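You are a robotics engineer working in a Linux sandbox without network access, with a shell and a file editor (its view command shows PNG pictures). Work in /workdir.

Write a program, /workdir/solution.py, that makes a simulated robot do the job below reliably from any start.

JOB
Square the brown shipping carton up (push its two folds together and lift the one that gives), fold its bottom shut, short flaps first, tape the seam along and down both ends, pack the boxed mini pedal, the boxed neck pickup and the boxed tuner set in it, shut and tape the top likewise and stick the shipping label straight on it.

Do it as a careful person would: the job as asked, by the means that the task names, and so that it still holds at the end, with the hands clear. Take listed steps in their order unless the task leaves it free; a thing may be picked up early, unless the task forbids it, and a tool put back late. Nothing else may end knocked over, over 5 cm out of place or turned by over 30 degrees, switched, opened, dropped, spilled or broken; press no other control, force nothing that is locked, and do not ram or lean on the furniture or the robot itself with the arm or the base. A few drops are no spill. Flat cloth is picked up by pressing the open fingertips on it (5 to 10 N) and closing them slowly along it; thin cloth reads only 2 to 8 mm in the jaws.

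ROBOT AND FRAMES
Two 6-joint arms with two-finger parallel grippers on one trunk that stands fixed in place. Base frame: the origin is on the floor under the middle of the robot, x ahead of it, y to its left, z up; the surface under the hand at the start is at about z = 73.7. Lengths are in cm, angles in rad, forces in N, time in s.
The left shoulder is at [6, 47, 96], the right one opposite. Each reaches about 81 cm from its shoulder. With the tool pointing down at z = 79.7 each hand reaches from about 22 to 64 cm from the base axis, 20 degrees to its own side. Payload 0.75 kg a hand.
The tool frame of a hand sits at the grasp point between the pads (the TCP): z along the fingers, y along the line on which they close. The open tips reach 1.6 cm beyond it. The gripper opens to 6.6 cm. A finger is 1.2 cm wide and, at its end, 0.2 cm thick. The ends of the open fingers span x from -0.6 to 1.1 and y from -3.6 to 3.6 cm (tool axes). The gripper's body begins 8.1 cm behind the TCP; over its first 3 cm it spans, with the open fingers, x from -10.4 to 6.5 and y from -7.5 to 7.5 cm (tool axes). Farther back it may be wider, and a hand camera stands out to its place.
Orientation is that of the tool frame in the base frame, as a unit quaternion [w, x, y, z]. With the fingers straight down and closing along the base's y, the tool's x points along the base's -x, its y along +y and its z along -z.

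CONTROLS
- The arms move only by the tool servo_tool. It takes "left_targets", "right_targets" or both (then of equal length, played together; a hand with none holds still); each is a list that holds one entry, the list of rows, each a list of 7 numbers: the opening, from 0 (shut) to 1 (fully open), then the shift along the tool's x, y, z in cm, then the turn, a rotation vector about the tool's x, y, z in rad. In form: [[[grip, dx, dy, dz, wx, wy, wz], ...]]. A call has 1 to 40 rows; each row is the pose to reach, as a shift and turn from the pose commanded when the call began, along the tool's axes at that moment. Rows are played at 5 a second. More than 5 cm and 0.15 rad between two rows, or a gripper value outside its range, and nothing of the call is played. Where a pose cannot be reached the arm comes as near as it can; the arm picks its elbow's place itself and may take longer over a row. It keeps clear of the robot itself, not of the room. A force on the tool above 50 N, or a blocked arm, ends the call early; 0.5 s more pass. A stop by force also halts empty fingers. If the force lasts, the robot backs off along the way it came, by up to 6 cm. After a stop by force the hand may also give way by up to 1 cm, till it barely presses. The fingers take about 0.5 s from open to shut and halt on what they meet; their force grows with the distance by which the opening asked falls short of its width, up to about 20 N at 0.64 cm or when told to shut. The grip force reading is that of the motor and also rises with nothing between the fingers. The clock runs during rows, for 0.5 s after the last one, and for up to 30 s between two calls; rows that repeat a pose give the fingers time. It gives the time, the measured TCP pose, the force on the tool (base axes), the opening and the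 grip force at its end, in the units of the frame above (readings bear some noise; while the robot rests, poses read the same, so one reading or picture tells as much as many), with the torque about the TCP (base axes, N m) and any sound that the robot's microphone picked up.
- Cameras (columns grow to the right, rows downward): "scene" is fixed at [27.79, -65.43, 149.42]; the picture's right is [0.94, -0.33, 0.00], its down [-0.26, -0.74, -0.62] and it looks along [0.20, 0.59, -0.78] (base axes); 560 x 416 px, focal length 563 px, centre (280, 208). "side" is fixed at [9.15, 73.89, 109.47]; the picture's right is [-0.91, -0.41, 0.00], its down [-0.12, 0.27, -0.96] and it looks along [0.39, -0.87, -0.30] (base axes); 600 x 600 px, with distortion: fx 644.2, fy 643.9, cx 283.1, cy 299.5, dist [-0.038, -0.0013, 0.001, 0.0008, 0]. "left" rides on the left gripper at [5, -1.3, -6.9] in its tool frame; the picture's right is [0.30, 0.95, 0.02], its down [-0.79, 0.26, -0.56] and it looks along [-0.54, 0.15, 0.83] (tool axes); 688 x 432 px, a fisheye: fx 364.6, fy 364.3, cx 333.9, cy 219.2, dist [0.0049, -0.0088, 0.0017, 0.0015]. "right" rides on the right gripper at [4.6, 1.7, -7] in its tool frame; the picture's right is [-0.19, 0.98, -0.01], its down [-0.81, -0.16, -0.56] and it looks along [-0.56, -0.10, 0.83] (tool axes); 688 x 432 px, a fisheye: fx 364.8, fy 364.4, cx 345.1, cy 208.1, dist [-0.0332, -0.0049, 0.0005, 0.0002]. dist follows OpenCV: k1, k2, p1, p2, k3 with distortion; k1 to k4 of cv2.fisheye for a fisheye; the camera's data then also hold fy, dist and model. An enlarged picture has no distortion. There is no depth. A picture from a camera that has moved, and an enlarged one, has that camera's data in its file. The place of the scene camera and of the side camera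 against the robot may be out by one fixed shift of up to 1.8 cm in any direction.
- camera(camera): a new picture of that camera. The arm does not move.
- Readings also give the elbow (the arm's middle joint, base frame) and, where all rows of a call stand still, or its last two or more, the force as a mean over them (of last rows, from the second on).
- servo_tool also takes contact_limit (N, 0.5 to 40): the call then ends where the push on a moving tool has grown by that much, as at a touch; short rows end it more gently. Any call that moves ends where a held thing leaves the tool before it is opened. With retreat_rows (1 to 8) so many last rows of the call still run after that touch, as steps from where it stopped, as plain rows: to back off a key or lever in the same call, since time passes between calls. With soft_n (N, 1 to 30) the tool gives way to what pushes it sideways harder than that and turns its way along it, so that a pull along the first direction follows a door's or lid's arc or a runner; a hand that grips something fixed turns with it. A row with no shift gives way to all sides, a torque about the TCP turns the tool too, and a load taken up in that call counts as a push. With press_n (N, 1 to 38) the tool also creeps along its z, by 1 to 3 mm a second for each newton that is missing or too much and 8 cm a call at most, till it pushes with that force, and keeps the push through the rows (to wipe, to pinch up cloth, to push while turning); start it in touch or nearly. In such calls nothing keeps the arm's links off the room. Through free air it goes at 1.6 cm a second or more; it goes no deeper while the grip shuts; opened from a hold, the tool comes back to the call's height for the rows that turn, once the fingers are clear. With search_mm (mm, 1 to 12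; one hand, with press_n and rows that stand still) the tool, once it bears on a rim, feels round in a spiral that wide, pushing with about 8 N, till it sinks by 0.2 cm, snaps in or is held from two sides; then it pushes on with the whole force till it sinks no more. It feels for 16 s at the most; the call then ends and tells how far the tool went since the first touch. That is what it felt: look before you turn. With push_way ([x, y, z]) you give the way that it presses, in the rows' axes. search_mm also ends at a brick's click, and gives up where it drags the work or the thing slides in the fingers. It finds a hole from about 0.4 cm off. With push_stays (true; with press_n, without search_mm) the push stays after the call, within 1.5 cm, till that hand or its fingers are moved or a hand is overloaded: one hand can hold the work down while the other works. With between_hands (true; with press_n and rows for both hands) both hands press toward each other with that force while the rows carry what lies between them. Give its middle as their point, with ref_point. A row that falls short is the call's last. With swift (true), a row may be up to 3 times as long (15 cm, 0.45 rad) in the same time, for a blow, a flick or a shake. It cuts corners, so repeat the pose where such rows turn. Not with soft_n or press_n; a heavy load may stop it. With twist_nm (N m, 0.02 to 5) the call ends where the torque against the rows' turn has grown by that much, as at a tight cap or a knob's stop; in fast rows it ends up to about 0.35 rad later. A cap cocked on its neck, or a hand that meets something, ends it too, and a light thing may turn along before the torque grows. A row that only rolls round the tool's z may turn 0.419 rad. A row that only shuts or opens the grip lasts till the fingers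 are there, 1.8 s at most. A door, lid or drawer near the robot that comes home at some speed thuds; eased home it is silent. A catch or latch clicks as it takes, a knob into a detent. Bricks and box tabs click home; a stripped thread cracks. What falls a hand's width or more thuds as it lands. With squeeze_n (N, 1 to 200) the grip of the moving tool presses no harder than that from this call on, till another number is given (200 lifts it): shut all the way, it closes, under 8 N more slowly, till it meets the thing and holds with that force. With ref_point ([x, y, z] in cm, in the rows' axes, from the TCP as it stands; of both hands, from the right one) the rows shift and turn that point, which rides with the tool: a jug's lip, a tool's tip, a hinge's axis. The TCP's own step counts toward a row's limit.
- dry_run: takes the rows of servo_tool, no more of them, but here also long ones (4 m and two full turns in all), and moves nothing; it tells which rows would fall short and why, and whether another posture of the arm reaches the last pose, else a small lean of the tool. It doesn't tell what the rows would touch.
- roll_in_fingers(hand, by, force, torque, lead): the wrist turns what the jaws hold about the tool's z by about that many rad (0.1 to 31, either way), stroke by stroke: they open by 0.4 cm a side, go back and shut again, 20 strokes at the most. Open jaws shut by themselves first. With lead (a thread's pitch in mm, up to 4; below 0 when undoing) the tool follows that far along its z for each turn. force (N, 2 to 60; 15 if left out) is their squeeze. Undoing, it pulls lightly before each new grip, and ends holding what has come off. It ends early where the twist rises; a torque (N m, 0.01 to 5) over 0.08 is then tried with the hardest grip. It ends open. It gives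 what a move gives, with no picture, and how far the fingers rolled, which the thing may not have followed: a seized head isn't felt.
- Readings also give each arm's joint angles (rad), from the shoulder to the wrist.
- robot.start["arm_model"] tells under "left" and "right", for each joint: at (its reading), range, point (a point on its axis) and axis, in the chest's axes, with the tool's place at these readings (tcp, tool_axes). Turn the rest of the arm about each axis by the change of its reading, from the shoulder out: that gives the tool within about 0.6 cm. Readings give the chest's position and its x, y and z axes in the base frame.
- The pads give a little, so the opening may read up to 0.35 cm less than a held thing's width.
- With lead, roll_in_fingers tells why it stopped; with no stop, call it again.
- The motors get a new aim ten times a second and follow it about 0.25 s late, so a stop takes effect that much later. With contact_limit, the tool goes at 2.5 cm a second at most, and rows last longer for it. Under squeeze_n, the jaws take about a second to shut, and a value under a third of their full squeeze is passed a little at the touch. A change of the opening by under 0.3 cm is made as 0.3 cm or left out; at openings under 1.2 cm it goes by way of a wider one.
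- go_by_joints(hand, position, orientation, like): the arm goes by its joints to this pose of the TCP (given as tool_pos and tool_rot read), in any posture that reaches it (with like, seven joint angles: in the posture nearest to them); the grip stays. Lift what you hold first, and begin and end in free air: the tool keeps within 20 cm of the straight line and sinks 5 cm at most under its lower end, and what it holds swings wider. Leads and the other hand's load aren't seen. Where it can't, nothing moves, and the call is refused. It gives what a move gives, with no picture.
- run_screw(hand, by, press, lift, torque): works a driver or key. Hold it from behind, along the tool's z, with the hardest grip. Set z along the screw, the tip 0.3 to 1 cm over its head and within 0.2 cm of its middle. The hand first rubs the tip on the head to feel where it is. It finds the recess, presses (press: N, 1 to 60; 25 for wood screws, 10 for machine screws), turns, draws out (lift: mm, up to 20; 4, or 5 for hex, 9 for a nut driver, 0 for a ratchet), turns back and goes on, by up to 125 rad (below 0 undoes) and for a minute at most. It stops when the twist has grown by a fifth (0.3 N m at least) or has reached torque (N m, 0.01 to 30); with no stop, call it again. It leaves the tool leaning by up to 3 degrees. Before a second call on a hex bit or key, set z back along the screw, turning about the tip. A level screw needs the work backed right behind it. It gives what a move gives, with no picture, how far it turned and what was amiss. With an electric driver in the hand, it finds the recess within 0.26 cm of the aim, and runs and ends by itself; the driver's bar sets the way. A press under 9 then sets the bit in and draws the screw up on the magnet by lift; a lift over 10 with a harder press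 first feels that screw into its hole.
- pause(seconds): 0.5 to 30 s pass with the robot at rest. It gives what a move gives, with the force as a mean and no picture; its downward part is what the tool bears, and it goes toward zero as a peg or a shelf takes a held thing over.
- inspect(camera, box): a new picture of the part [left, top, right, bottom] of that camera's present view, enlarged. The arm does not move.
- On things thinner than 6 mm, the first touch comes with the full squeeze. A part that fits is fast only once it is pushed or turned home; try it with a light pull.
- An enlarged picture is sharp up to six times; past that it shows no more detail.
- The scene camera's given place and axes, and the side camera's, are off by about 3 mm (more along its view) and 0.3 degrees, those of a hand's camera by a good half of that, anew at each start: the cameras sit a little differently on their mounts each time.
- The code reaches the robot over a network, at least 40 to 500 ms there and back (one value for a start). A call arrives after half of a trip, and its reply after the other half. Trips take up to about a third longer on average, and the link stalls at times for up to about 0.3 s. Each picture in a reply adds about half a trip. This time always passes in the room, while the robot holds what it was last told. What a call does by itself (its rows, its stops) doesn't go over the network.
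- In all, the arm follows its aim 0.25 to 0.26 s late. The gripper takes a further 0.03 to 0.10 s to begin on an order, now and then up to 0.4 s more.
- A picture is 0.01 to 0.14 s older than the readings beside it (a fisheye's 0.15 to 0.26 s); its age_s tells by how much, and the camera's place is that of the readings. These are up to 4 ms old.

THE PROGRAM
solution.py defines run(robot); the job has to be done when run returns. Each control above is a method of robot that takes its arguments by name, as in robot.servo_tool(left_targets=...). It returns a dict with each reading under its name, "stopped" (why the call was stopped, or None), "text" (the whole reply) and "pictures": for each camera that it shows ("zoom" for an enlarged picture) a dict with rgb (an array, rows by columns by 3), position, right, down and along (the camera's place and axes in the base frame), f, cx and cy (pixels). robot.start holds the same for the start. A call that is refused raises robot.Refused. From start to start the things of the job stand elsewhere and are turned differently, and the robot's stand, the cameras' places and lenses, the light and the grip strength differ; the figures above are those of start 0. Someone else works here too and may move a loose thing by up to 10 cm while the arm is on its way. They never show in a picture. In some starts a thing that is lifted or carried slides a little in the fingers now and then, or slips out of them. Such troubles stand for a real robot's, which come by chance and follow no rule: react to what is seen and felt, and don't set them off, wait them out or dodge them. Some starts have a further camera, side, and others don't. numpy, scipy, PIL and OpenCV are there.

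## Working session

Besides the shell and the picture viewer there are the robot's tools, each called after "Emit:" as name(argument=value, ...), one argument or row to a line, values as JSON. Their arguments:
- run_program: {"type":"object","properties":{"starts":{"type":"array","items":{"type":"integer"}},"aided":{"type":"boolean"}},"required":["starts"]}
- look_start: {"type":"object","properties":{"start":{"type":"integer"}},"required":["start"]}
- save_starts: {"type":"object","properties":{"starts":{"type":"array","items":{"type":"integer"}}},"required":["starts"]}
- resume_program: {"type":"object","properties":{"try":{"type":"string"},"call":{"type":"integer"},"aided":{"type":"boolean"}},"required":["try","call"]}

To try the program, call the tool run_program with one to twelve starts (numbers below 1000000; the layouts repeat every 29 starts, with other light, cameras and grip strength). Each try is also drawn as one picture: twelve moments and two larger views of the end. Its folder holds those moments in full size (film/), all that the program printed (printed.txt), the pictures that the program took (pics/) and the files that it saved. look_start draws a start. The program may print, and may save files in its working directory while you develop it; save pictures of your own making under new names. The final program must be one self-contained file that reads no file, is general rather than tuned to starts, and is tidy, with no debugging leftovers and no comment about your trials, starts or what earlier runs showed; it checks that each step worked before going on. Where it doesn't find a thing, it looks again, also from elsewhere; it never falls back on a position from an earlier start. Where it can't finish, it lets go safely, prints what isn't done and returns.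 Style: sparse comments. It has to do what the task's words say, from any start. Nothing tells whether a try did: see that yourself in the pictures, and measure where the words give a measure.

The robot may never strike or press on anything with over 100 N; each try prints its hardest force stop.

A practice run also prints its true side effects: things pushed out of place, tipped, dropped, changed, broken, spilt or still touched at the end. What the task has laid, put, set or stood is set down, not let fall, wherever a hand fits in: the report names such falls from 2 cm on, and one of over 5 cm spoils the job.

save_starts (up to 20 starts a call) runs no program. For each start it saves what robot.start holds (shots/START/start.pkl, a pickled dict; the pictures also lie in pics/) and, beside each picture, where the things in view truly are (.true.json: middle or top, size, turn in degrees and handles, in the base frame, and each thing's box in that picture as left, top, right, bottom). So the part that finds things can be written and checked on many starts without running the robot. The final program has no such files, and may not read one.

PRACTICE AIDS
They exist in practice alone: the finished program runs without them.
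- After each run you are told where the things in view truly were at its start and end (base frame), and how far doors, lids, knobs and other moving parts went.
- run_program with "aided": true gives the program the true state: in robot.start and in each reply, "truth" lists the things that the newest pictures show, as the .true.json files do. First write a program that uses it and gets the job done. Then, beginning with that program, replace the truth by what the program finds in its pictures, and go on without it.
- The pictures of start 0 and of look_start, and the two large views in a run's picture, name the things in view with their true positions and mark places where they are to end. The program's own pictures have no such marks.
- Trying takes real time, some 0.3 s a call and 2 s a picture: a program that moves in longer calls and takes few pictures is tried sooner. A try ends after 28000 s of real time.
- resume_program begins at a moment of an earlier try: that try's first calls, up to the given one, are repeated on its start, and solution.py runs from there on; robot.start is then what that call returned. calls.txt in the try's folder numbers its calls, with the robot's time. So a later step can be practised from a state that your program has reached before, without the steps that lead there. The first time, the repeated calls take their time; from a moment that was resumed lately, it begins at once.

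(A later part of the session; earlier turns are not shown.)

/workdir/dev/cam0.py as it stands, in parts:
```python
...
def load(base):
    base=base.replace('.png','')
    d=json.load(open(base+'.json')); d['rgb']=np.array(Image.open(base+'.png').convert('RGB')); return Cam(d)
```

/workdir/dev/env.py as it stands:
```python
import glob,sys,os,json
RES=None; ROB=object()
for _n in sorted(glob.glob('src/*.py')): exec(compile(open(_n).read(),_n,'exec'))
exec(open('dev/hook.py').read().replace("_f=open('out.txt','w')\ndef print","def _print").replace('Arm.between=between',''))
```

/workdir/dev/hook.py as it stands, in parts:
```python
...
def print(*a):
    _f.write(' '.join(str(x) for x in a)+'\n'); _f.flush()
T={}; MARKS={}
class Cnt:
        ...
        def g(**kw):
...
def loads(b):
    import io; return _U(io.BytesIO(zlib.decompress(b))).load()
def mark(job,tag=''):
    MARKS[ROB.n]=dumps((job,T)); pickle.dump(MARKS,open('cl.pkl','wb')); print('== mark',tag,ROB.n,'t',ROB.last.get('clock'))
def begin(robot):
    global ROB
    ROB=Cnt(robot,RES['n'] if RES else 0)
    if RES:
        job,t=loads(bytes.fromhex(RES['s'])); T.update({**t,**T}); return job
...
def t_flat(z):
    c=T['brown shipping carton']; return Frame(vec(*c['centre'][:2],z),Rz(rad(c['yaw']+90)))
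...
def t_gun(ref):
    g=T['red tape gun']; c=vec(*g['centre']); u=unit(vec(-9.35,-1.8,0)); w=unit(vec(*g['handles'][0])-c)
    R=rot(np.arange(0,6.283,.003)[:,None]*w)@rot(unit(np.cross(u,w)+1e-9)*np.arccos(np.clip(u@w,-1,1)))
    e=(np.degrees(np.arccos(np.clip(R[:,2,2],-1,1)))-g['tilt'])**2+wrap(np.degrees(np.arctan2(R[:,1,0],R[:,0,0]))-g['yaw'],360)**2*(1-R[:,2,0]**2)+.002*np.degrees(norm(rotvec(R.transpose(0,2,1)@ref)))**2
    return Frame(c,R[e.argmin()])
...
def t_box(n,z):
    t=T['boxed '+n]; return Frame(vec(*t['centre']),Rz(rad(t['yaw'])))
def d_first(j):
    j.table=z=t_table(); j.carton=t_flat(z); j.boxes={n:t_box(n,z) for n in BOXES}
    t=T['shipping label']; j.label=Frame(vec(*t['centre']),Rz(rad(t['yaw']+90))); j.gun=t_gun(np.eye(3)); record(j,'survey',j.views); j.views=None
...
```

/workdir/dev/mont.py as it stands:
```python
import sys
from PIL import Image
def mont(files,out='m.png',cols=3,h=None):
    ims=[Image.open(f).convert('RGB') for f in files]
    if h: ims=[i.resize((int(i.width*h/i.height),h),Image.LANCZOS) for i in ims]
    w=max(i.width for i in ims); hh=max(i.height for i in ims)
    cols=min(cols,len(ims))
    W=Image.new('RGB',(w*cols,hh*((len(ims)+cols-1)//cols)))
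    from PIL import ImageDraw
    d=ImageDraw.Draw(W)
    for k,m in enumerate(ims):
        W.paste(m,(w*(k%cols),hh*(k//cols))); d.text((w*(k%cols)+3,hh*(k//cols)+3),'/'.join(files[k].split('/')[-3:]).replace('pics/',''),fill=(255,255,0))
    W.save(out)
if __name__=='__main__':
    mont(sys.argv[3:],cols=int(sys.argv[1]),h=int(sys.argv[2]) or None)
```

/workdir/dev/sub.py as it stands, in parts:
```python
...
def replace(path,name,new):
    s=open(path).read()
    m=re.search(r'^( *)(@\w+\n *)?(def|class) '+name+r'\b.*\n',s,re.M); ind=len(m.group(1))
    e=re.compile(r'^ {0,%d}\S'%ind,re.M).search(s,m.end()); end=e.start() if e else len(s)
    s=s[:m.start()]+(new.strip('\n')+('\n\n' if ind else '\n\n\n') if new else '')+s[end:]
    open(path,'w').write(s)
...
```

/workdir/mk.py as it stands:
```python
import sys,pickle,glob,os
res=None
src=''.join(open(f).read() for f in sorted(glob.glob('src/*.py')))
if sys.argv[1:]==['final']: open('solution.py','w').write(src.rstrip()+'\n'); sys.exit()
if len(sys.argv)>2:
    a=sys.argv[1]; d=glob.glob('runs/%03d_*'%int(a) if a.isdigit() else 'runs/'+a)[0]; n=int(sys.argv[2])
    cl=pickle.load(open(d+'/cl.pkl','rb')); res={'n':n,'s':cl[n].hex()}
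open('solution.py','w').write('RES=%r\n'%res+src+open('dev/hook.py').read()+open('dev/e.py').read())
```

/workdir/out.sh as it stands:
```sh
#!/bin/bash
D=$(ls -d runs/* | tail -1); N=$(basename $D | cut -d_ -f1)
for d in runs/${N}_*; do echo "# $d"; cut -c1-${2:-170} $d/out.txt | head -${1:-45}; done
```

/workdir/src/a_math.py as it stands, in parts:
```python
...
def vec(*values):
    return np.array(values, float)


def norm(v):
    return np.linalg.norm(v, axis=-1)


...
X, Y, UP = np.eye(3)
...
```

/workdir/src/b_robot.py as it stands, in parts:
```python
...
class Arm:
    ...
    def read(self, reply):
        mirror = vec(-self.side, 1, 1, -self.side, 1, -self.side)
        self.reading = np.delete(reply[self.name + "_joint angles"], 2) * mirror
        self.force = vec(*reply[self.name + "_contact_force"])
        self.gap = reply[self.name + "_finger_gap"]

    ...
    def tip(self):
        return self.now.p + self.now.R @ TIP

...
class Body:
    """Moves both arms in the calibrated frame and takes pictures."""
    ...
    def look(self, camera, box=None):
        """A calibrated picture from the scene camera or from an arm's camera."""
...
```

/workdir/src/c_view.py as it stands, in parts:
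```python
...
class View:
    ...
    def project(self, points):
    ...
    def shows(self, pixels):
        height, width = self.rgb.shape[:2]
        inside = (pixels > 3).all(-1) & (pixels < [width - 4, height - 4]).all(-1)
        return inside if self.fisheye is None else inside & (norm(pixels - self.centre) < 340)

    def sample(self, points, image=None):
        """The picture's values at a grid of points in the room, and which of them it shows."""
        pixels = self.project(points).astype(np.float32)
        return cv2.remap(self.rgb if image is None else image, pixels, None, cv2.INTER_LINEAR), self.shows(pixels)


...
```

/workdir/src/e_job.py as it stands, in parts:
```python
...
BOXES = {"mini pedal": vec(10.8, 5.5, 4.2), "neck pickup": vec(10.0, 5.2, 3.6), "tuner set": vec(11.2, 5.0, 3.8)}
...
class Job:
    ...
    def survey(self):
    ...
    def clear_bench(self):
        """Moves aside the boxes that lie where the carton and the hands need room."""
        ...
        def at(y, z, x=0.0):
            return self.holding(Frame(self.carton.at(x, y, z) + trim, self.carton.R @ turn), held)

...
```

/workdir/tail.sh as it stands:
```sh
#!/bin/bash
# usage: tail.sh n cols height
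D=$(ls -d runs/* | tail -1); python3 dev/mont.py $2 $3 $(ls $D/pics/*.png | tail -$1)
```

```bash
cd /workdir && ./out.sh 60 120; ./tail.sh 8 4 260
```

```text
# runs/081_start9
279 [31.3 23.5 15.9] [ 0.  -0.1  0. ] 6.6 [29.3, -3.4] 90.0 [0, 0, 0] [ 33. -35. 108.]
281 [31.3 23.6 15.8] [ 0.  -0.1  0.1] 6.6 [29.3, -3.4] 90.0 [0, 0, 0] [ 33. -35. 108.]
284 [33.9 21.5  6.3] [-0.1  0.1 -0.1] 6.6 [29.3, -3.4] 90.0 [0, 0, 0] [ 33. -35. 108.]
286 [33.7 21.6  2.9] [-0.   0.1 -0.1] 6.6 [29.3, -3.4] 90.0 [0, 0, 0] [ 33. -35. 108.]
288 [33.7 21.6  1.3] [ 0.   0.1 -0.1] 6.6 [29.3, -3.4] 90.0 [0, 0, 0] [ 33. -35. 108.]
290 [33.6 21.7  1.1] [0.1 0.  0.1] 5.12 [29.3, -3.4] 90.0 [0, 0, 0] [ 33. -35. 108.]
292 [33.6 21.7  8. ] [ 0.1 -0.   0.2] 5.12 [29.3, -3.4] 90.0 [0, 0, 0] [ 33. -35. 108.]
294 [33.7 21.7 18.2] [0.  0.  0.3] 5.12 [29.3, -3.4] 90.0 [0, 1, 0] [ 33. -35. 108.]
296 [33.4 21.2 23.1] [0.1 0.1 0.3] 5.12 [29.3, -3.4] 90.0 [0, 24, 0] [ 33. -35. 108.]
298 [33.4 -2.8 23.4] [ 0.4  0.1 -0. ] 5.12 [29.3, -3.4] 90.0 [0, 23, 0] [ 33. -35. 108.]
300 [33.4 -2.8 23.5] [ 0.3  0.1 -0.1] 5.12 [29.3, -3.4] 90.0 [0, 23, 0] [ 30. -19. 113.]
302 [33.4 -2.8 23.5] [ 0.3  0.1 -0.1] 5.12 [29.3, -3.4] 90.0 [0, 23, 0] [ 30. -20. 113.]
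load 23 [-0.57  0.19  1.04]
306 [33.5 -2.9  8.5] [ 0.   0.1 -0.1] 5.12 [29.3, -3.4] 90.0 [0, 23, 0] [ 30. -20. 113.]
308 [33.1 -2.6  2.9] [-0.   0.  -0.3] 5.12 [29.2, -3.4] 91.0 [0, 23, 0] [ 30. -20. 113.]
310 [33.1 -2.7  2.9] [-0.   0.1 -0.2] 6.2 [29.2, -3.4] 91.0 [0, 0, 0] [ 30. -20. 113.]
312 [33.7 -2.5 21.9] [-0.1 -0.1  0.4] 6.2 [29.2, -3.4] 91.0 [0, 0, 0] [ 30. -20. 113.]
314 [35.  -3.2  8.2] [-0.  -0.1 -0.1] 2.64 [29.2, -3.4] 91.0 [0, 0, 0] [ 30. -20. 113.]
316 [35.2 -3.2 22.2] [-0.1 -0.  -0.1] 0.0 [28.9, -3.4] 92.0 [0, 0, 0] [ 30. -20. 113.]
318 [47.2 20.8 16.7] [ 0.1  0.4 -0.5] 6.57 [31.9, 9.0] 88.0 [0, 14, 0] [ 30. -20. 113.]
320 [47.2 20.8 16.7] [ 0.1  0.4 -0.5] 6.57 [31.9, 9.0] 88.0 [0, 14, 0] [ 30. -20. 113.]
323 [52.3 25.7  7.4] [-0.   0.4 -0.6] 6.6 [35.8, 31.9] 4.0 [0, 68, 0] [ 30. -20. 113.]
```

View /workdir/m.png

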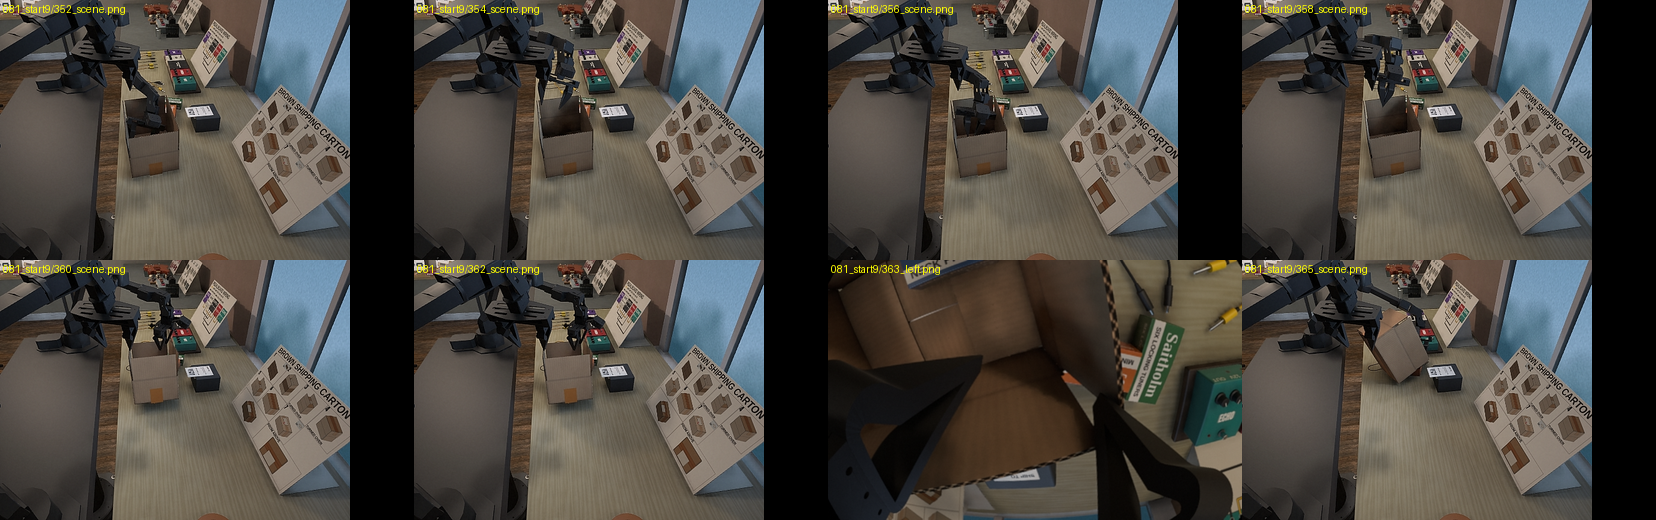

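```bash
cd /workdir && cat > /tmp/q.py <<'E'
exec(open('dev/env.py').read())
for d in sorted(glob.glob('runs/056*')+glob.glob('runs/075*')):
    last=None; o=[]
    for f in sorted(glob.glob(d+'/d_*.pkl')):
        if int(f.split('d_')[-1][:3])>175: break
        t=loads(pickle.load(open(f,'rb')))['T']
        if last:
            o+=[(f.split('/')[-1][2:-4],k[-6:],round(norm(vec(*t[k]['centre'])-last[k]['centre']),1).item()) for k in t if k in last and ('boxed' in k or 'gun' in k or 'label' in k) and 1<norm(vec(*t[k]['centre'])-last[k]['centre'])<11]
        last=t
    print(d,o)
E
python3 /tmp/q.py; cat > dev/e.py <<'E'

def run(robot):
  try:
    begin(robot); j=Job(ROB); j.survey(); d_first(j); mark(j,'survey'); f=Body.play; n0=ROB.n
    def play(s,*a,**k):
        r=f(s,*a,**k); a=s.left; print(ROB.n,a.tip-j.table*UP,a.lag,a.force,a.gap,a.q); assert ROB.n<n0+10
        if a.tip[2]<j.table+9: j.look(a); j.look('scene')
        return r
    Body.play=play
    j.clear_bench()
  except Exception: pass
E
python3 mk.py
```

```text
runs/056_start14 [('052_box', 'pickup', 8.6), ('084_flat', 'pe gun', 2.2)]
runs/056_start16 [('044_box', ' pedal', 3.9), ('058_box', 'pickup', 4.9)]
runs/056_start17 [('044_box', ' pedal', 4.7)]
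runs/056_start2 []
runs/056_start7 [('043_box', ' pedal', 2.5), ('099_open', 'pe gun', 1.7)]
runs/075_start1 []
runs/075_start10 []
runs/075_start3 []
runs/075_start4 []
runs/075_start5 []
runs/075_start6 []
runs/075_start8 []
runs/075_start9 []
```

Emit:
run_program(
  starts=[6],
  aided=true,
)

```text
start 6: the program ran to its end; ended at 42 s after 37 calls; force stops 0; side effects: ship label is still touched; picture: runs/082_start6/film.png
truly, at the start (base frame, cm): brown shipping carton middle [43.5, -14.8, 73.3], turned -95.0 degrees; boxed mini pedal middle [52.1, 8.9, 75.2], turned -95.0 degrees; brown shipping carton inside top [39.0, -14.5, 81.9], turned -95.0 degrees; boxed neck pickup middle [43.3, 10.1, 74.9], turned -87.0 degrees; boxed tuner set middle [34.6, 19.1, 75.0], turned 65.0 degrees; shipping label middle [62.4, 8.2, 80.6], turned -95.0 degrees; brown shipping carton left bottom flap middle [34.8, -10.6, 74.0], turned to 0.0 degrees (shut 90.0, open 0.0); brown shipping carton front bottom flap middle [34.1, -14.1, 73.3], turned to 0.0 degrees (shut 90.0, open 0.0); brown shipping carton left wall middle [43.8, -11.3, 74.0], turned to 2.0 degrees (shut 90.0, open 0.0); brown shipping carton back bottom flap middle [32.7, -31.0, 74.3], turned to 0.0 degrees (shut 90.0, open 0.0); brown shipping carton back wall middle [42.1, -31.7, 74.3], turned to 178.0 degrees (shut 90.0, open 0.0); brown shipping carton right bottom flap middle [32.8, -34.5, 73.6], turned to -0.0 degrees (shut 90.0, open 0.0); brown shipping carton left top flap middle [52.7, -12.0, 74.0], turned to 0.0 degrees (shut 90.0, open 0.0); brown shipping carton front top flap middle [52.8, -15.6, 73.3], turned to 0.0 degrees (shut 90.0, open 0.0); brown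 shipping carton right wall middle [41.8, -35.3, 73.6], turned to 2.0 degrees (shut 90.0, open 0.0); brown shipping carton back top flap middle [51.4, -32.5, 74.3], turned to 0.0 degrees (shut 90.0, open 0.0)
truly, at the end (base frame, cm): brown shipping carton middle [43.5, -14.8, 73.3], turned -95.0 degrees; boxed mini pedal middle [52.1, 8.9, 75.2], turned -95.0 degrees; brown shipping carton inside top [39.0, -14.5, 81.9], turned -95.0 degrees; boxed neck pickup middle [43.3, 10.1, 74.9], turned -87.0 degrees; boxed tuner set middle [34.6, 19.1, 75.0], turned 65.0 degrees; shipping label middle [62.4, 8.2, 80.6], turned -95.0 degrees; label feeder middle [65.0, 8.0, 76.8], turned -95.0 degrees; power plug middle [49.0, 26.8, 73.6], turned -94.0 degrees; power plug middle [49.6, 29.0, 73.6], turned -91.0 degrees; brown shipping carton left top flap middle [52.7, -12.0, 74.0], turned to 0.0 degrees (shut 90.0, open 0.0); brown shipping carton left wall middle [43.8, -11.3, 74.0], turned to 2.0 degrees (shut 90.0, open 0.0); power lead middle [39.3, 28.9, 73.4]; brown shipping carton front top flap middle [52.8, -15.6, 73.3], turned to 0.0 degrees (shut 90.0, open 0.0); brown shipping carton left bottom flap middle [34.8, -10.6, 74.0], turned to 0.0 degrees (shut 90.0, open 0.0); patch plug middle [52.1, 36.9, 73.8], turned -83.0 degrees; brown shipping carton front bottom flap middle [34.1, -14.1, 73.3], turned to 0.0 degrees (shut 90.0, open 0.0)
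truly, parts that move: brown shipping carton left bottom flap turns from 90 (shut) to 0 (open) degrees: 0 at the start, 0 to 0 on the way, 0 at the end; brown shipping carton front bottom flap turns from 90 (shut) to 0 (open) degrees: 0 at the start, 0 to 0 on the way, 0 at the end; brown shipping carton left wall turns from 90 (shut) to 0 (open) degrees: 2 at the start, 2 to 2 on the way, 2 at the end; brown shipping carton back bottom flap turns from 90 (shut) to 0 (open) degrees: 0 at the start, 0 to 0 on the way, 0 at the end; brown shipping carton back wall turns from 90 (shut) to 0 (open) degrees: 178 at the start, 178 to 178 on the way, 178 at the end; brown shipping carton right bottom flap turns from 90 (shut) to 0 (open) degrees: -0 at the start, -0 to -0 on the way, -0 at the end; brown shipping carton left top flap turns from 90 (shut) to 0 (open) degrees: 0 at the start, 0 to 0 on the way, 0 at the end; brown shipping carton front top flap turns from 90 (shut) to 0 (open) degrees: 0 at the start, 0 to 0 on the way, 0 at the end
```

```bash
cd /workdir && ./out.sh 60 150; ./tail.sh 4 4 260
```

```text
# runs/082_start6
== mark survey 27 t 27.1
28 [48.69 11.73 16.09] [-0.1   0.09 -0.38] [-10.4   9.    0. ] 6.6 [-0.69  0.67  1.08  0.    1.31 -0.  ]
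29 [48.69 11.73 16.09] [-0.1   0.09 -0.38] [-11.3   9.2   0.2] 6.6 [-0.69  0.67  1.08  0.    1.31 -0.  ]
31 [52.31  9.32  7.33] [-0.15  0.07 -0.53] [ 1.8 -1.1  4. ] 6.6 [-0.66  0.99  0.78 -0.09  1.31  1.02]
34 [52.08  9.25  4.5 ] [-0.07  0.19 -1.1 ] [-3.8  1.6 10.2] 6.48 [-0.66  1.03  0.83 -0.09  1.23  1.03]
37 [51.9   9.24  4.2 ] [ 0.1   0.21 -0.8 ] [-1.1 -0.9  9.1] 6.48 [-0.66  1.03  0.83 -0.09  1.23  1.03]
```

View /workdir/m.png

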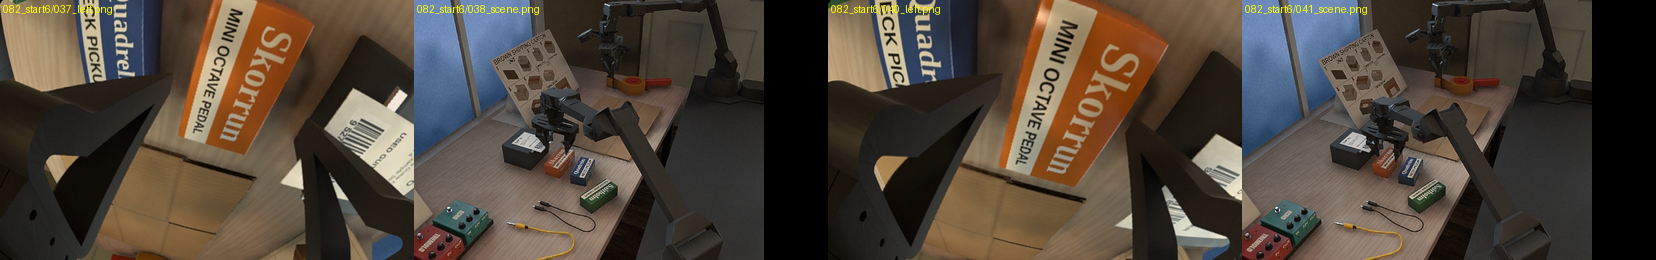

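```bash
cd /workdir && cat >> dev/env.py <<'E'
def data(pat):
    for f in sorted(f for p in pat.split() for f in glob.glob('runs/'+p+'.pkl')):
        d=loads(pickle.load(open(f,'rb'))); T.clear(); T.update(d['T'])
        for v in d['views']:
            if not hasattr(v,'gap'): v.gap=6.6
            v.maps={}
        yield f[5:-4].replace('_start','s').replace('/d_',' '),d
SURVEYS='040_start0/*survey 056*/*survey 075*/*survey'
E
cat > /tmp/q.py <<'E'
exec(open('dev/env.py').read())
for n,d in data(SURVEYS):
    z=d['table']; g=t_gun(np.eye(3)); fl=t_flat(z)
    P={k[:4]:np.array([t_box(k,z).at(x,y*s[1]*.45,s[2]/2) for x in(-4.6,4.6) for y in(-1,1)]) for k,s in BOXES.items()}
    P.update(hand=np.array([g.at(x,-1.75,2.5) for x in(-12,-9,-6)]),roll=np.array([g.at(3.6+4.7*np.cos(a),.85+4.7*np.sin(a),2.4) for a in range(6)]),card=np.array([fl.at(x,y,1) for x in(-9,0,9) for y in(5,-15)]),bench=np.array([fl.at(x,-31,0) for x in(-9,0,9)]))
    o=[]
    W={}
    for cam in('left','right'):
        px=np.concatenate([v.rgb[::3,::3].reshape(-1,3) for v in d['views'] if v.arm and v.arm.name==cam]).astype(float); m=px.min(1); W[cam]=px[m>=np.percentile(m,99.7)].mean(0)
    for k,p in P.items():
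        c=np.concatenate([v.sample(p[None])[0][0][v.shows(v.project(p))&(v.project(p)[:,1]<190)]/W[v.arm.name] for v in d['views'] if v.arm])
        c=np.median(c/c.sum(1)[:,None],0); o.append('%s %d %d %d'%(k,*(100*c)))
    print(n[:7],W['left'].round(),W['right'].round(),*o)
E
python3 /tmp/q.py
```

```text
040s0 0 [220. 228. 219.] [193. 198. 187.] mini 47 31 21 neck 28 32 39 tune 28 41 29 hand 57 21 21 roll 50 32 16 card 39 33 26 bench 38 32 29
056s14  [233. 203. 187.] [236. 234. 220.] mini 47 32 20 neck 31 32 36 tune 32 35 31 hand 62 19 18 roll 53 32 13 card 41 33 24 bench 37 34 27
056s16  [254. 255. 252.] [202. 208. 206.] mini 54 31 14 neck 28 32 39 tune 30 37 29 hand 51 27 21 roll 51 33 15 card 41 33 25 bench 36 33 29
056s17  [196. 200. 177.] [201. 195. 183.] mini 55 28 15 neck 24 30 44 tune 29 39 29 hand 53 21 23 roll 51 32 16 card 40 33 26 bench 37 32 30
056s2 0 [255. 255. 254.] [239. 244. 240.] mini 45 31 23 neck 31 31 36 tune 30 38 29 hand 42 31 25 roll 54 33 11 card 42 34 23 bench 39 32 28
056s7 0 [202. 188. 166.] [207. 185. 156.] mini 58 31 9 neck 29 33 37 tune 28 43 27 hand 67 19 12 roll 56 33 9 card 41 33 25 bench 38 36 24
075s1 0 [216. 216. 227.] [237. 205. 198.] mini 49 31 18 neck 30 32 37 tune 28 41 29 hand 38 34 26 roll 53 32 13 card 41 33 24 bench 37 35 26
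075s10  [255. 251. 239.] [220. 224. 203.] mini 54 31 13 neck 28 31 40 tune 33 35 30 hand 65 19 15 roll 53 33 13 card 42 32 24 bench 36 34 28
075s3 0 [221. 217. 198.] [210. 194. 192.] mini 51 29 19 neck 27 31 41 tune 30 39 30 hand 60 20 19 roll 51 32 16 card 40 33 26 bench 38 32 29
075s4 0 [198. 178. 179.] [187. 179. 171.] mini 49 32 18 neck 27 31 41 tune 30 38 31 hand 52 24 22 roll 55 33 11 card 40 33 26 bench 36 33 30
075s5 0 [192. 185. 180.] [243. 242. 232.] mini 47 32 19 neck 26 31 42 tune 28 41 30 hand 63 19 17 roll 52 32 14 card 41 33 24 bench 37 34 27
075s6 0 [244. 235. 207.] [190. 207. 198.] mini 46 31 21 neck 27 31 40 tune 32 37 29 hand 54 25 20 roll 55 32 11 card 41 33 25 bench 39 32 28
075s8 0 [254. 255. 247.] [191. 198. 209.] mini 51 31 16 neck 28 32 39 tune 26 43 29 hand 58 21 19 roll 51 33 15 card 42 34 23 bench 38 34 26
075s9 0 [202. 199. 196.] [193. 202. 204.] mini 54 29 15 neck 27 32 40 tune 29 39 30 hand 54 24 21 roll 52 33 13 card 41 33 25 bench 37 35 28
```

```bash
cd /workdir && cat > /tmp/q.py <<'E'
exec(open('dev/env.py').read())
ims=[]
for n,d in data('075_start10/*gun 075_start3/*gun'):
    g=t_gun(np.eye(3)); v=d['views'][0]; ims.append(v.rgb[::-1,::-1])
for n,d in data('075_start9/*held'):
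    ims+=[v.rgb[::-1,::-1] for v in d['views'][:3]]+[cv2.resize(d['views'][3].rgb,(688,432))]
cv2.imwrite('m.png',np.vstack([np.hstack(ims[:3]),np.hstack(ims[3:])])[...,::-1])
E
python3 /tmp/q.py
```

```text
(no output)
```

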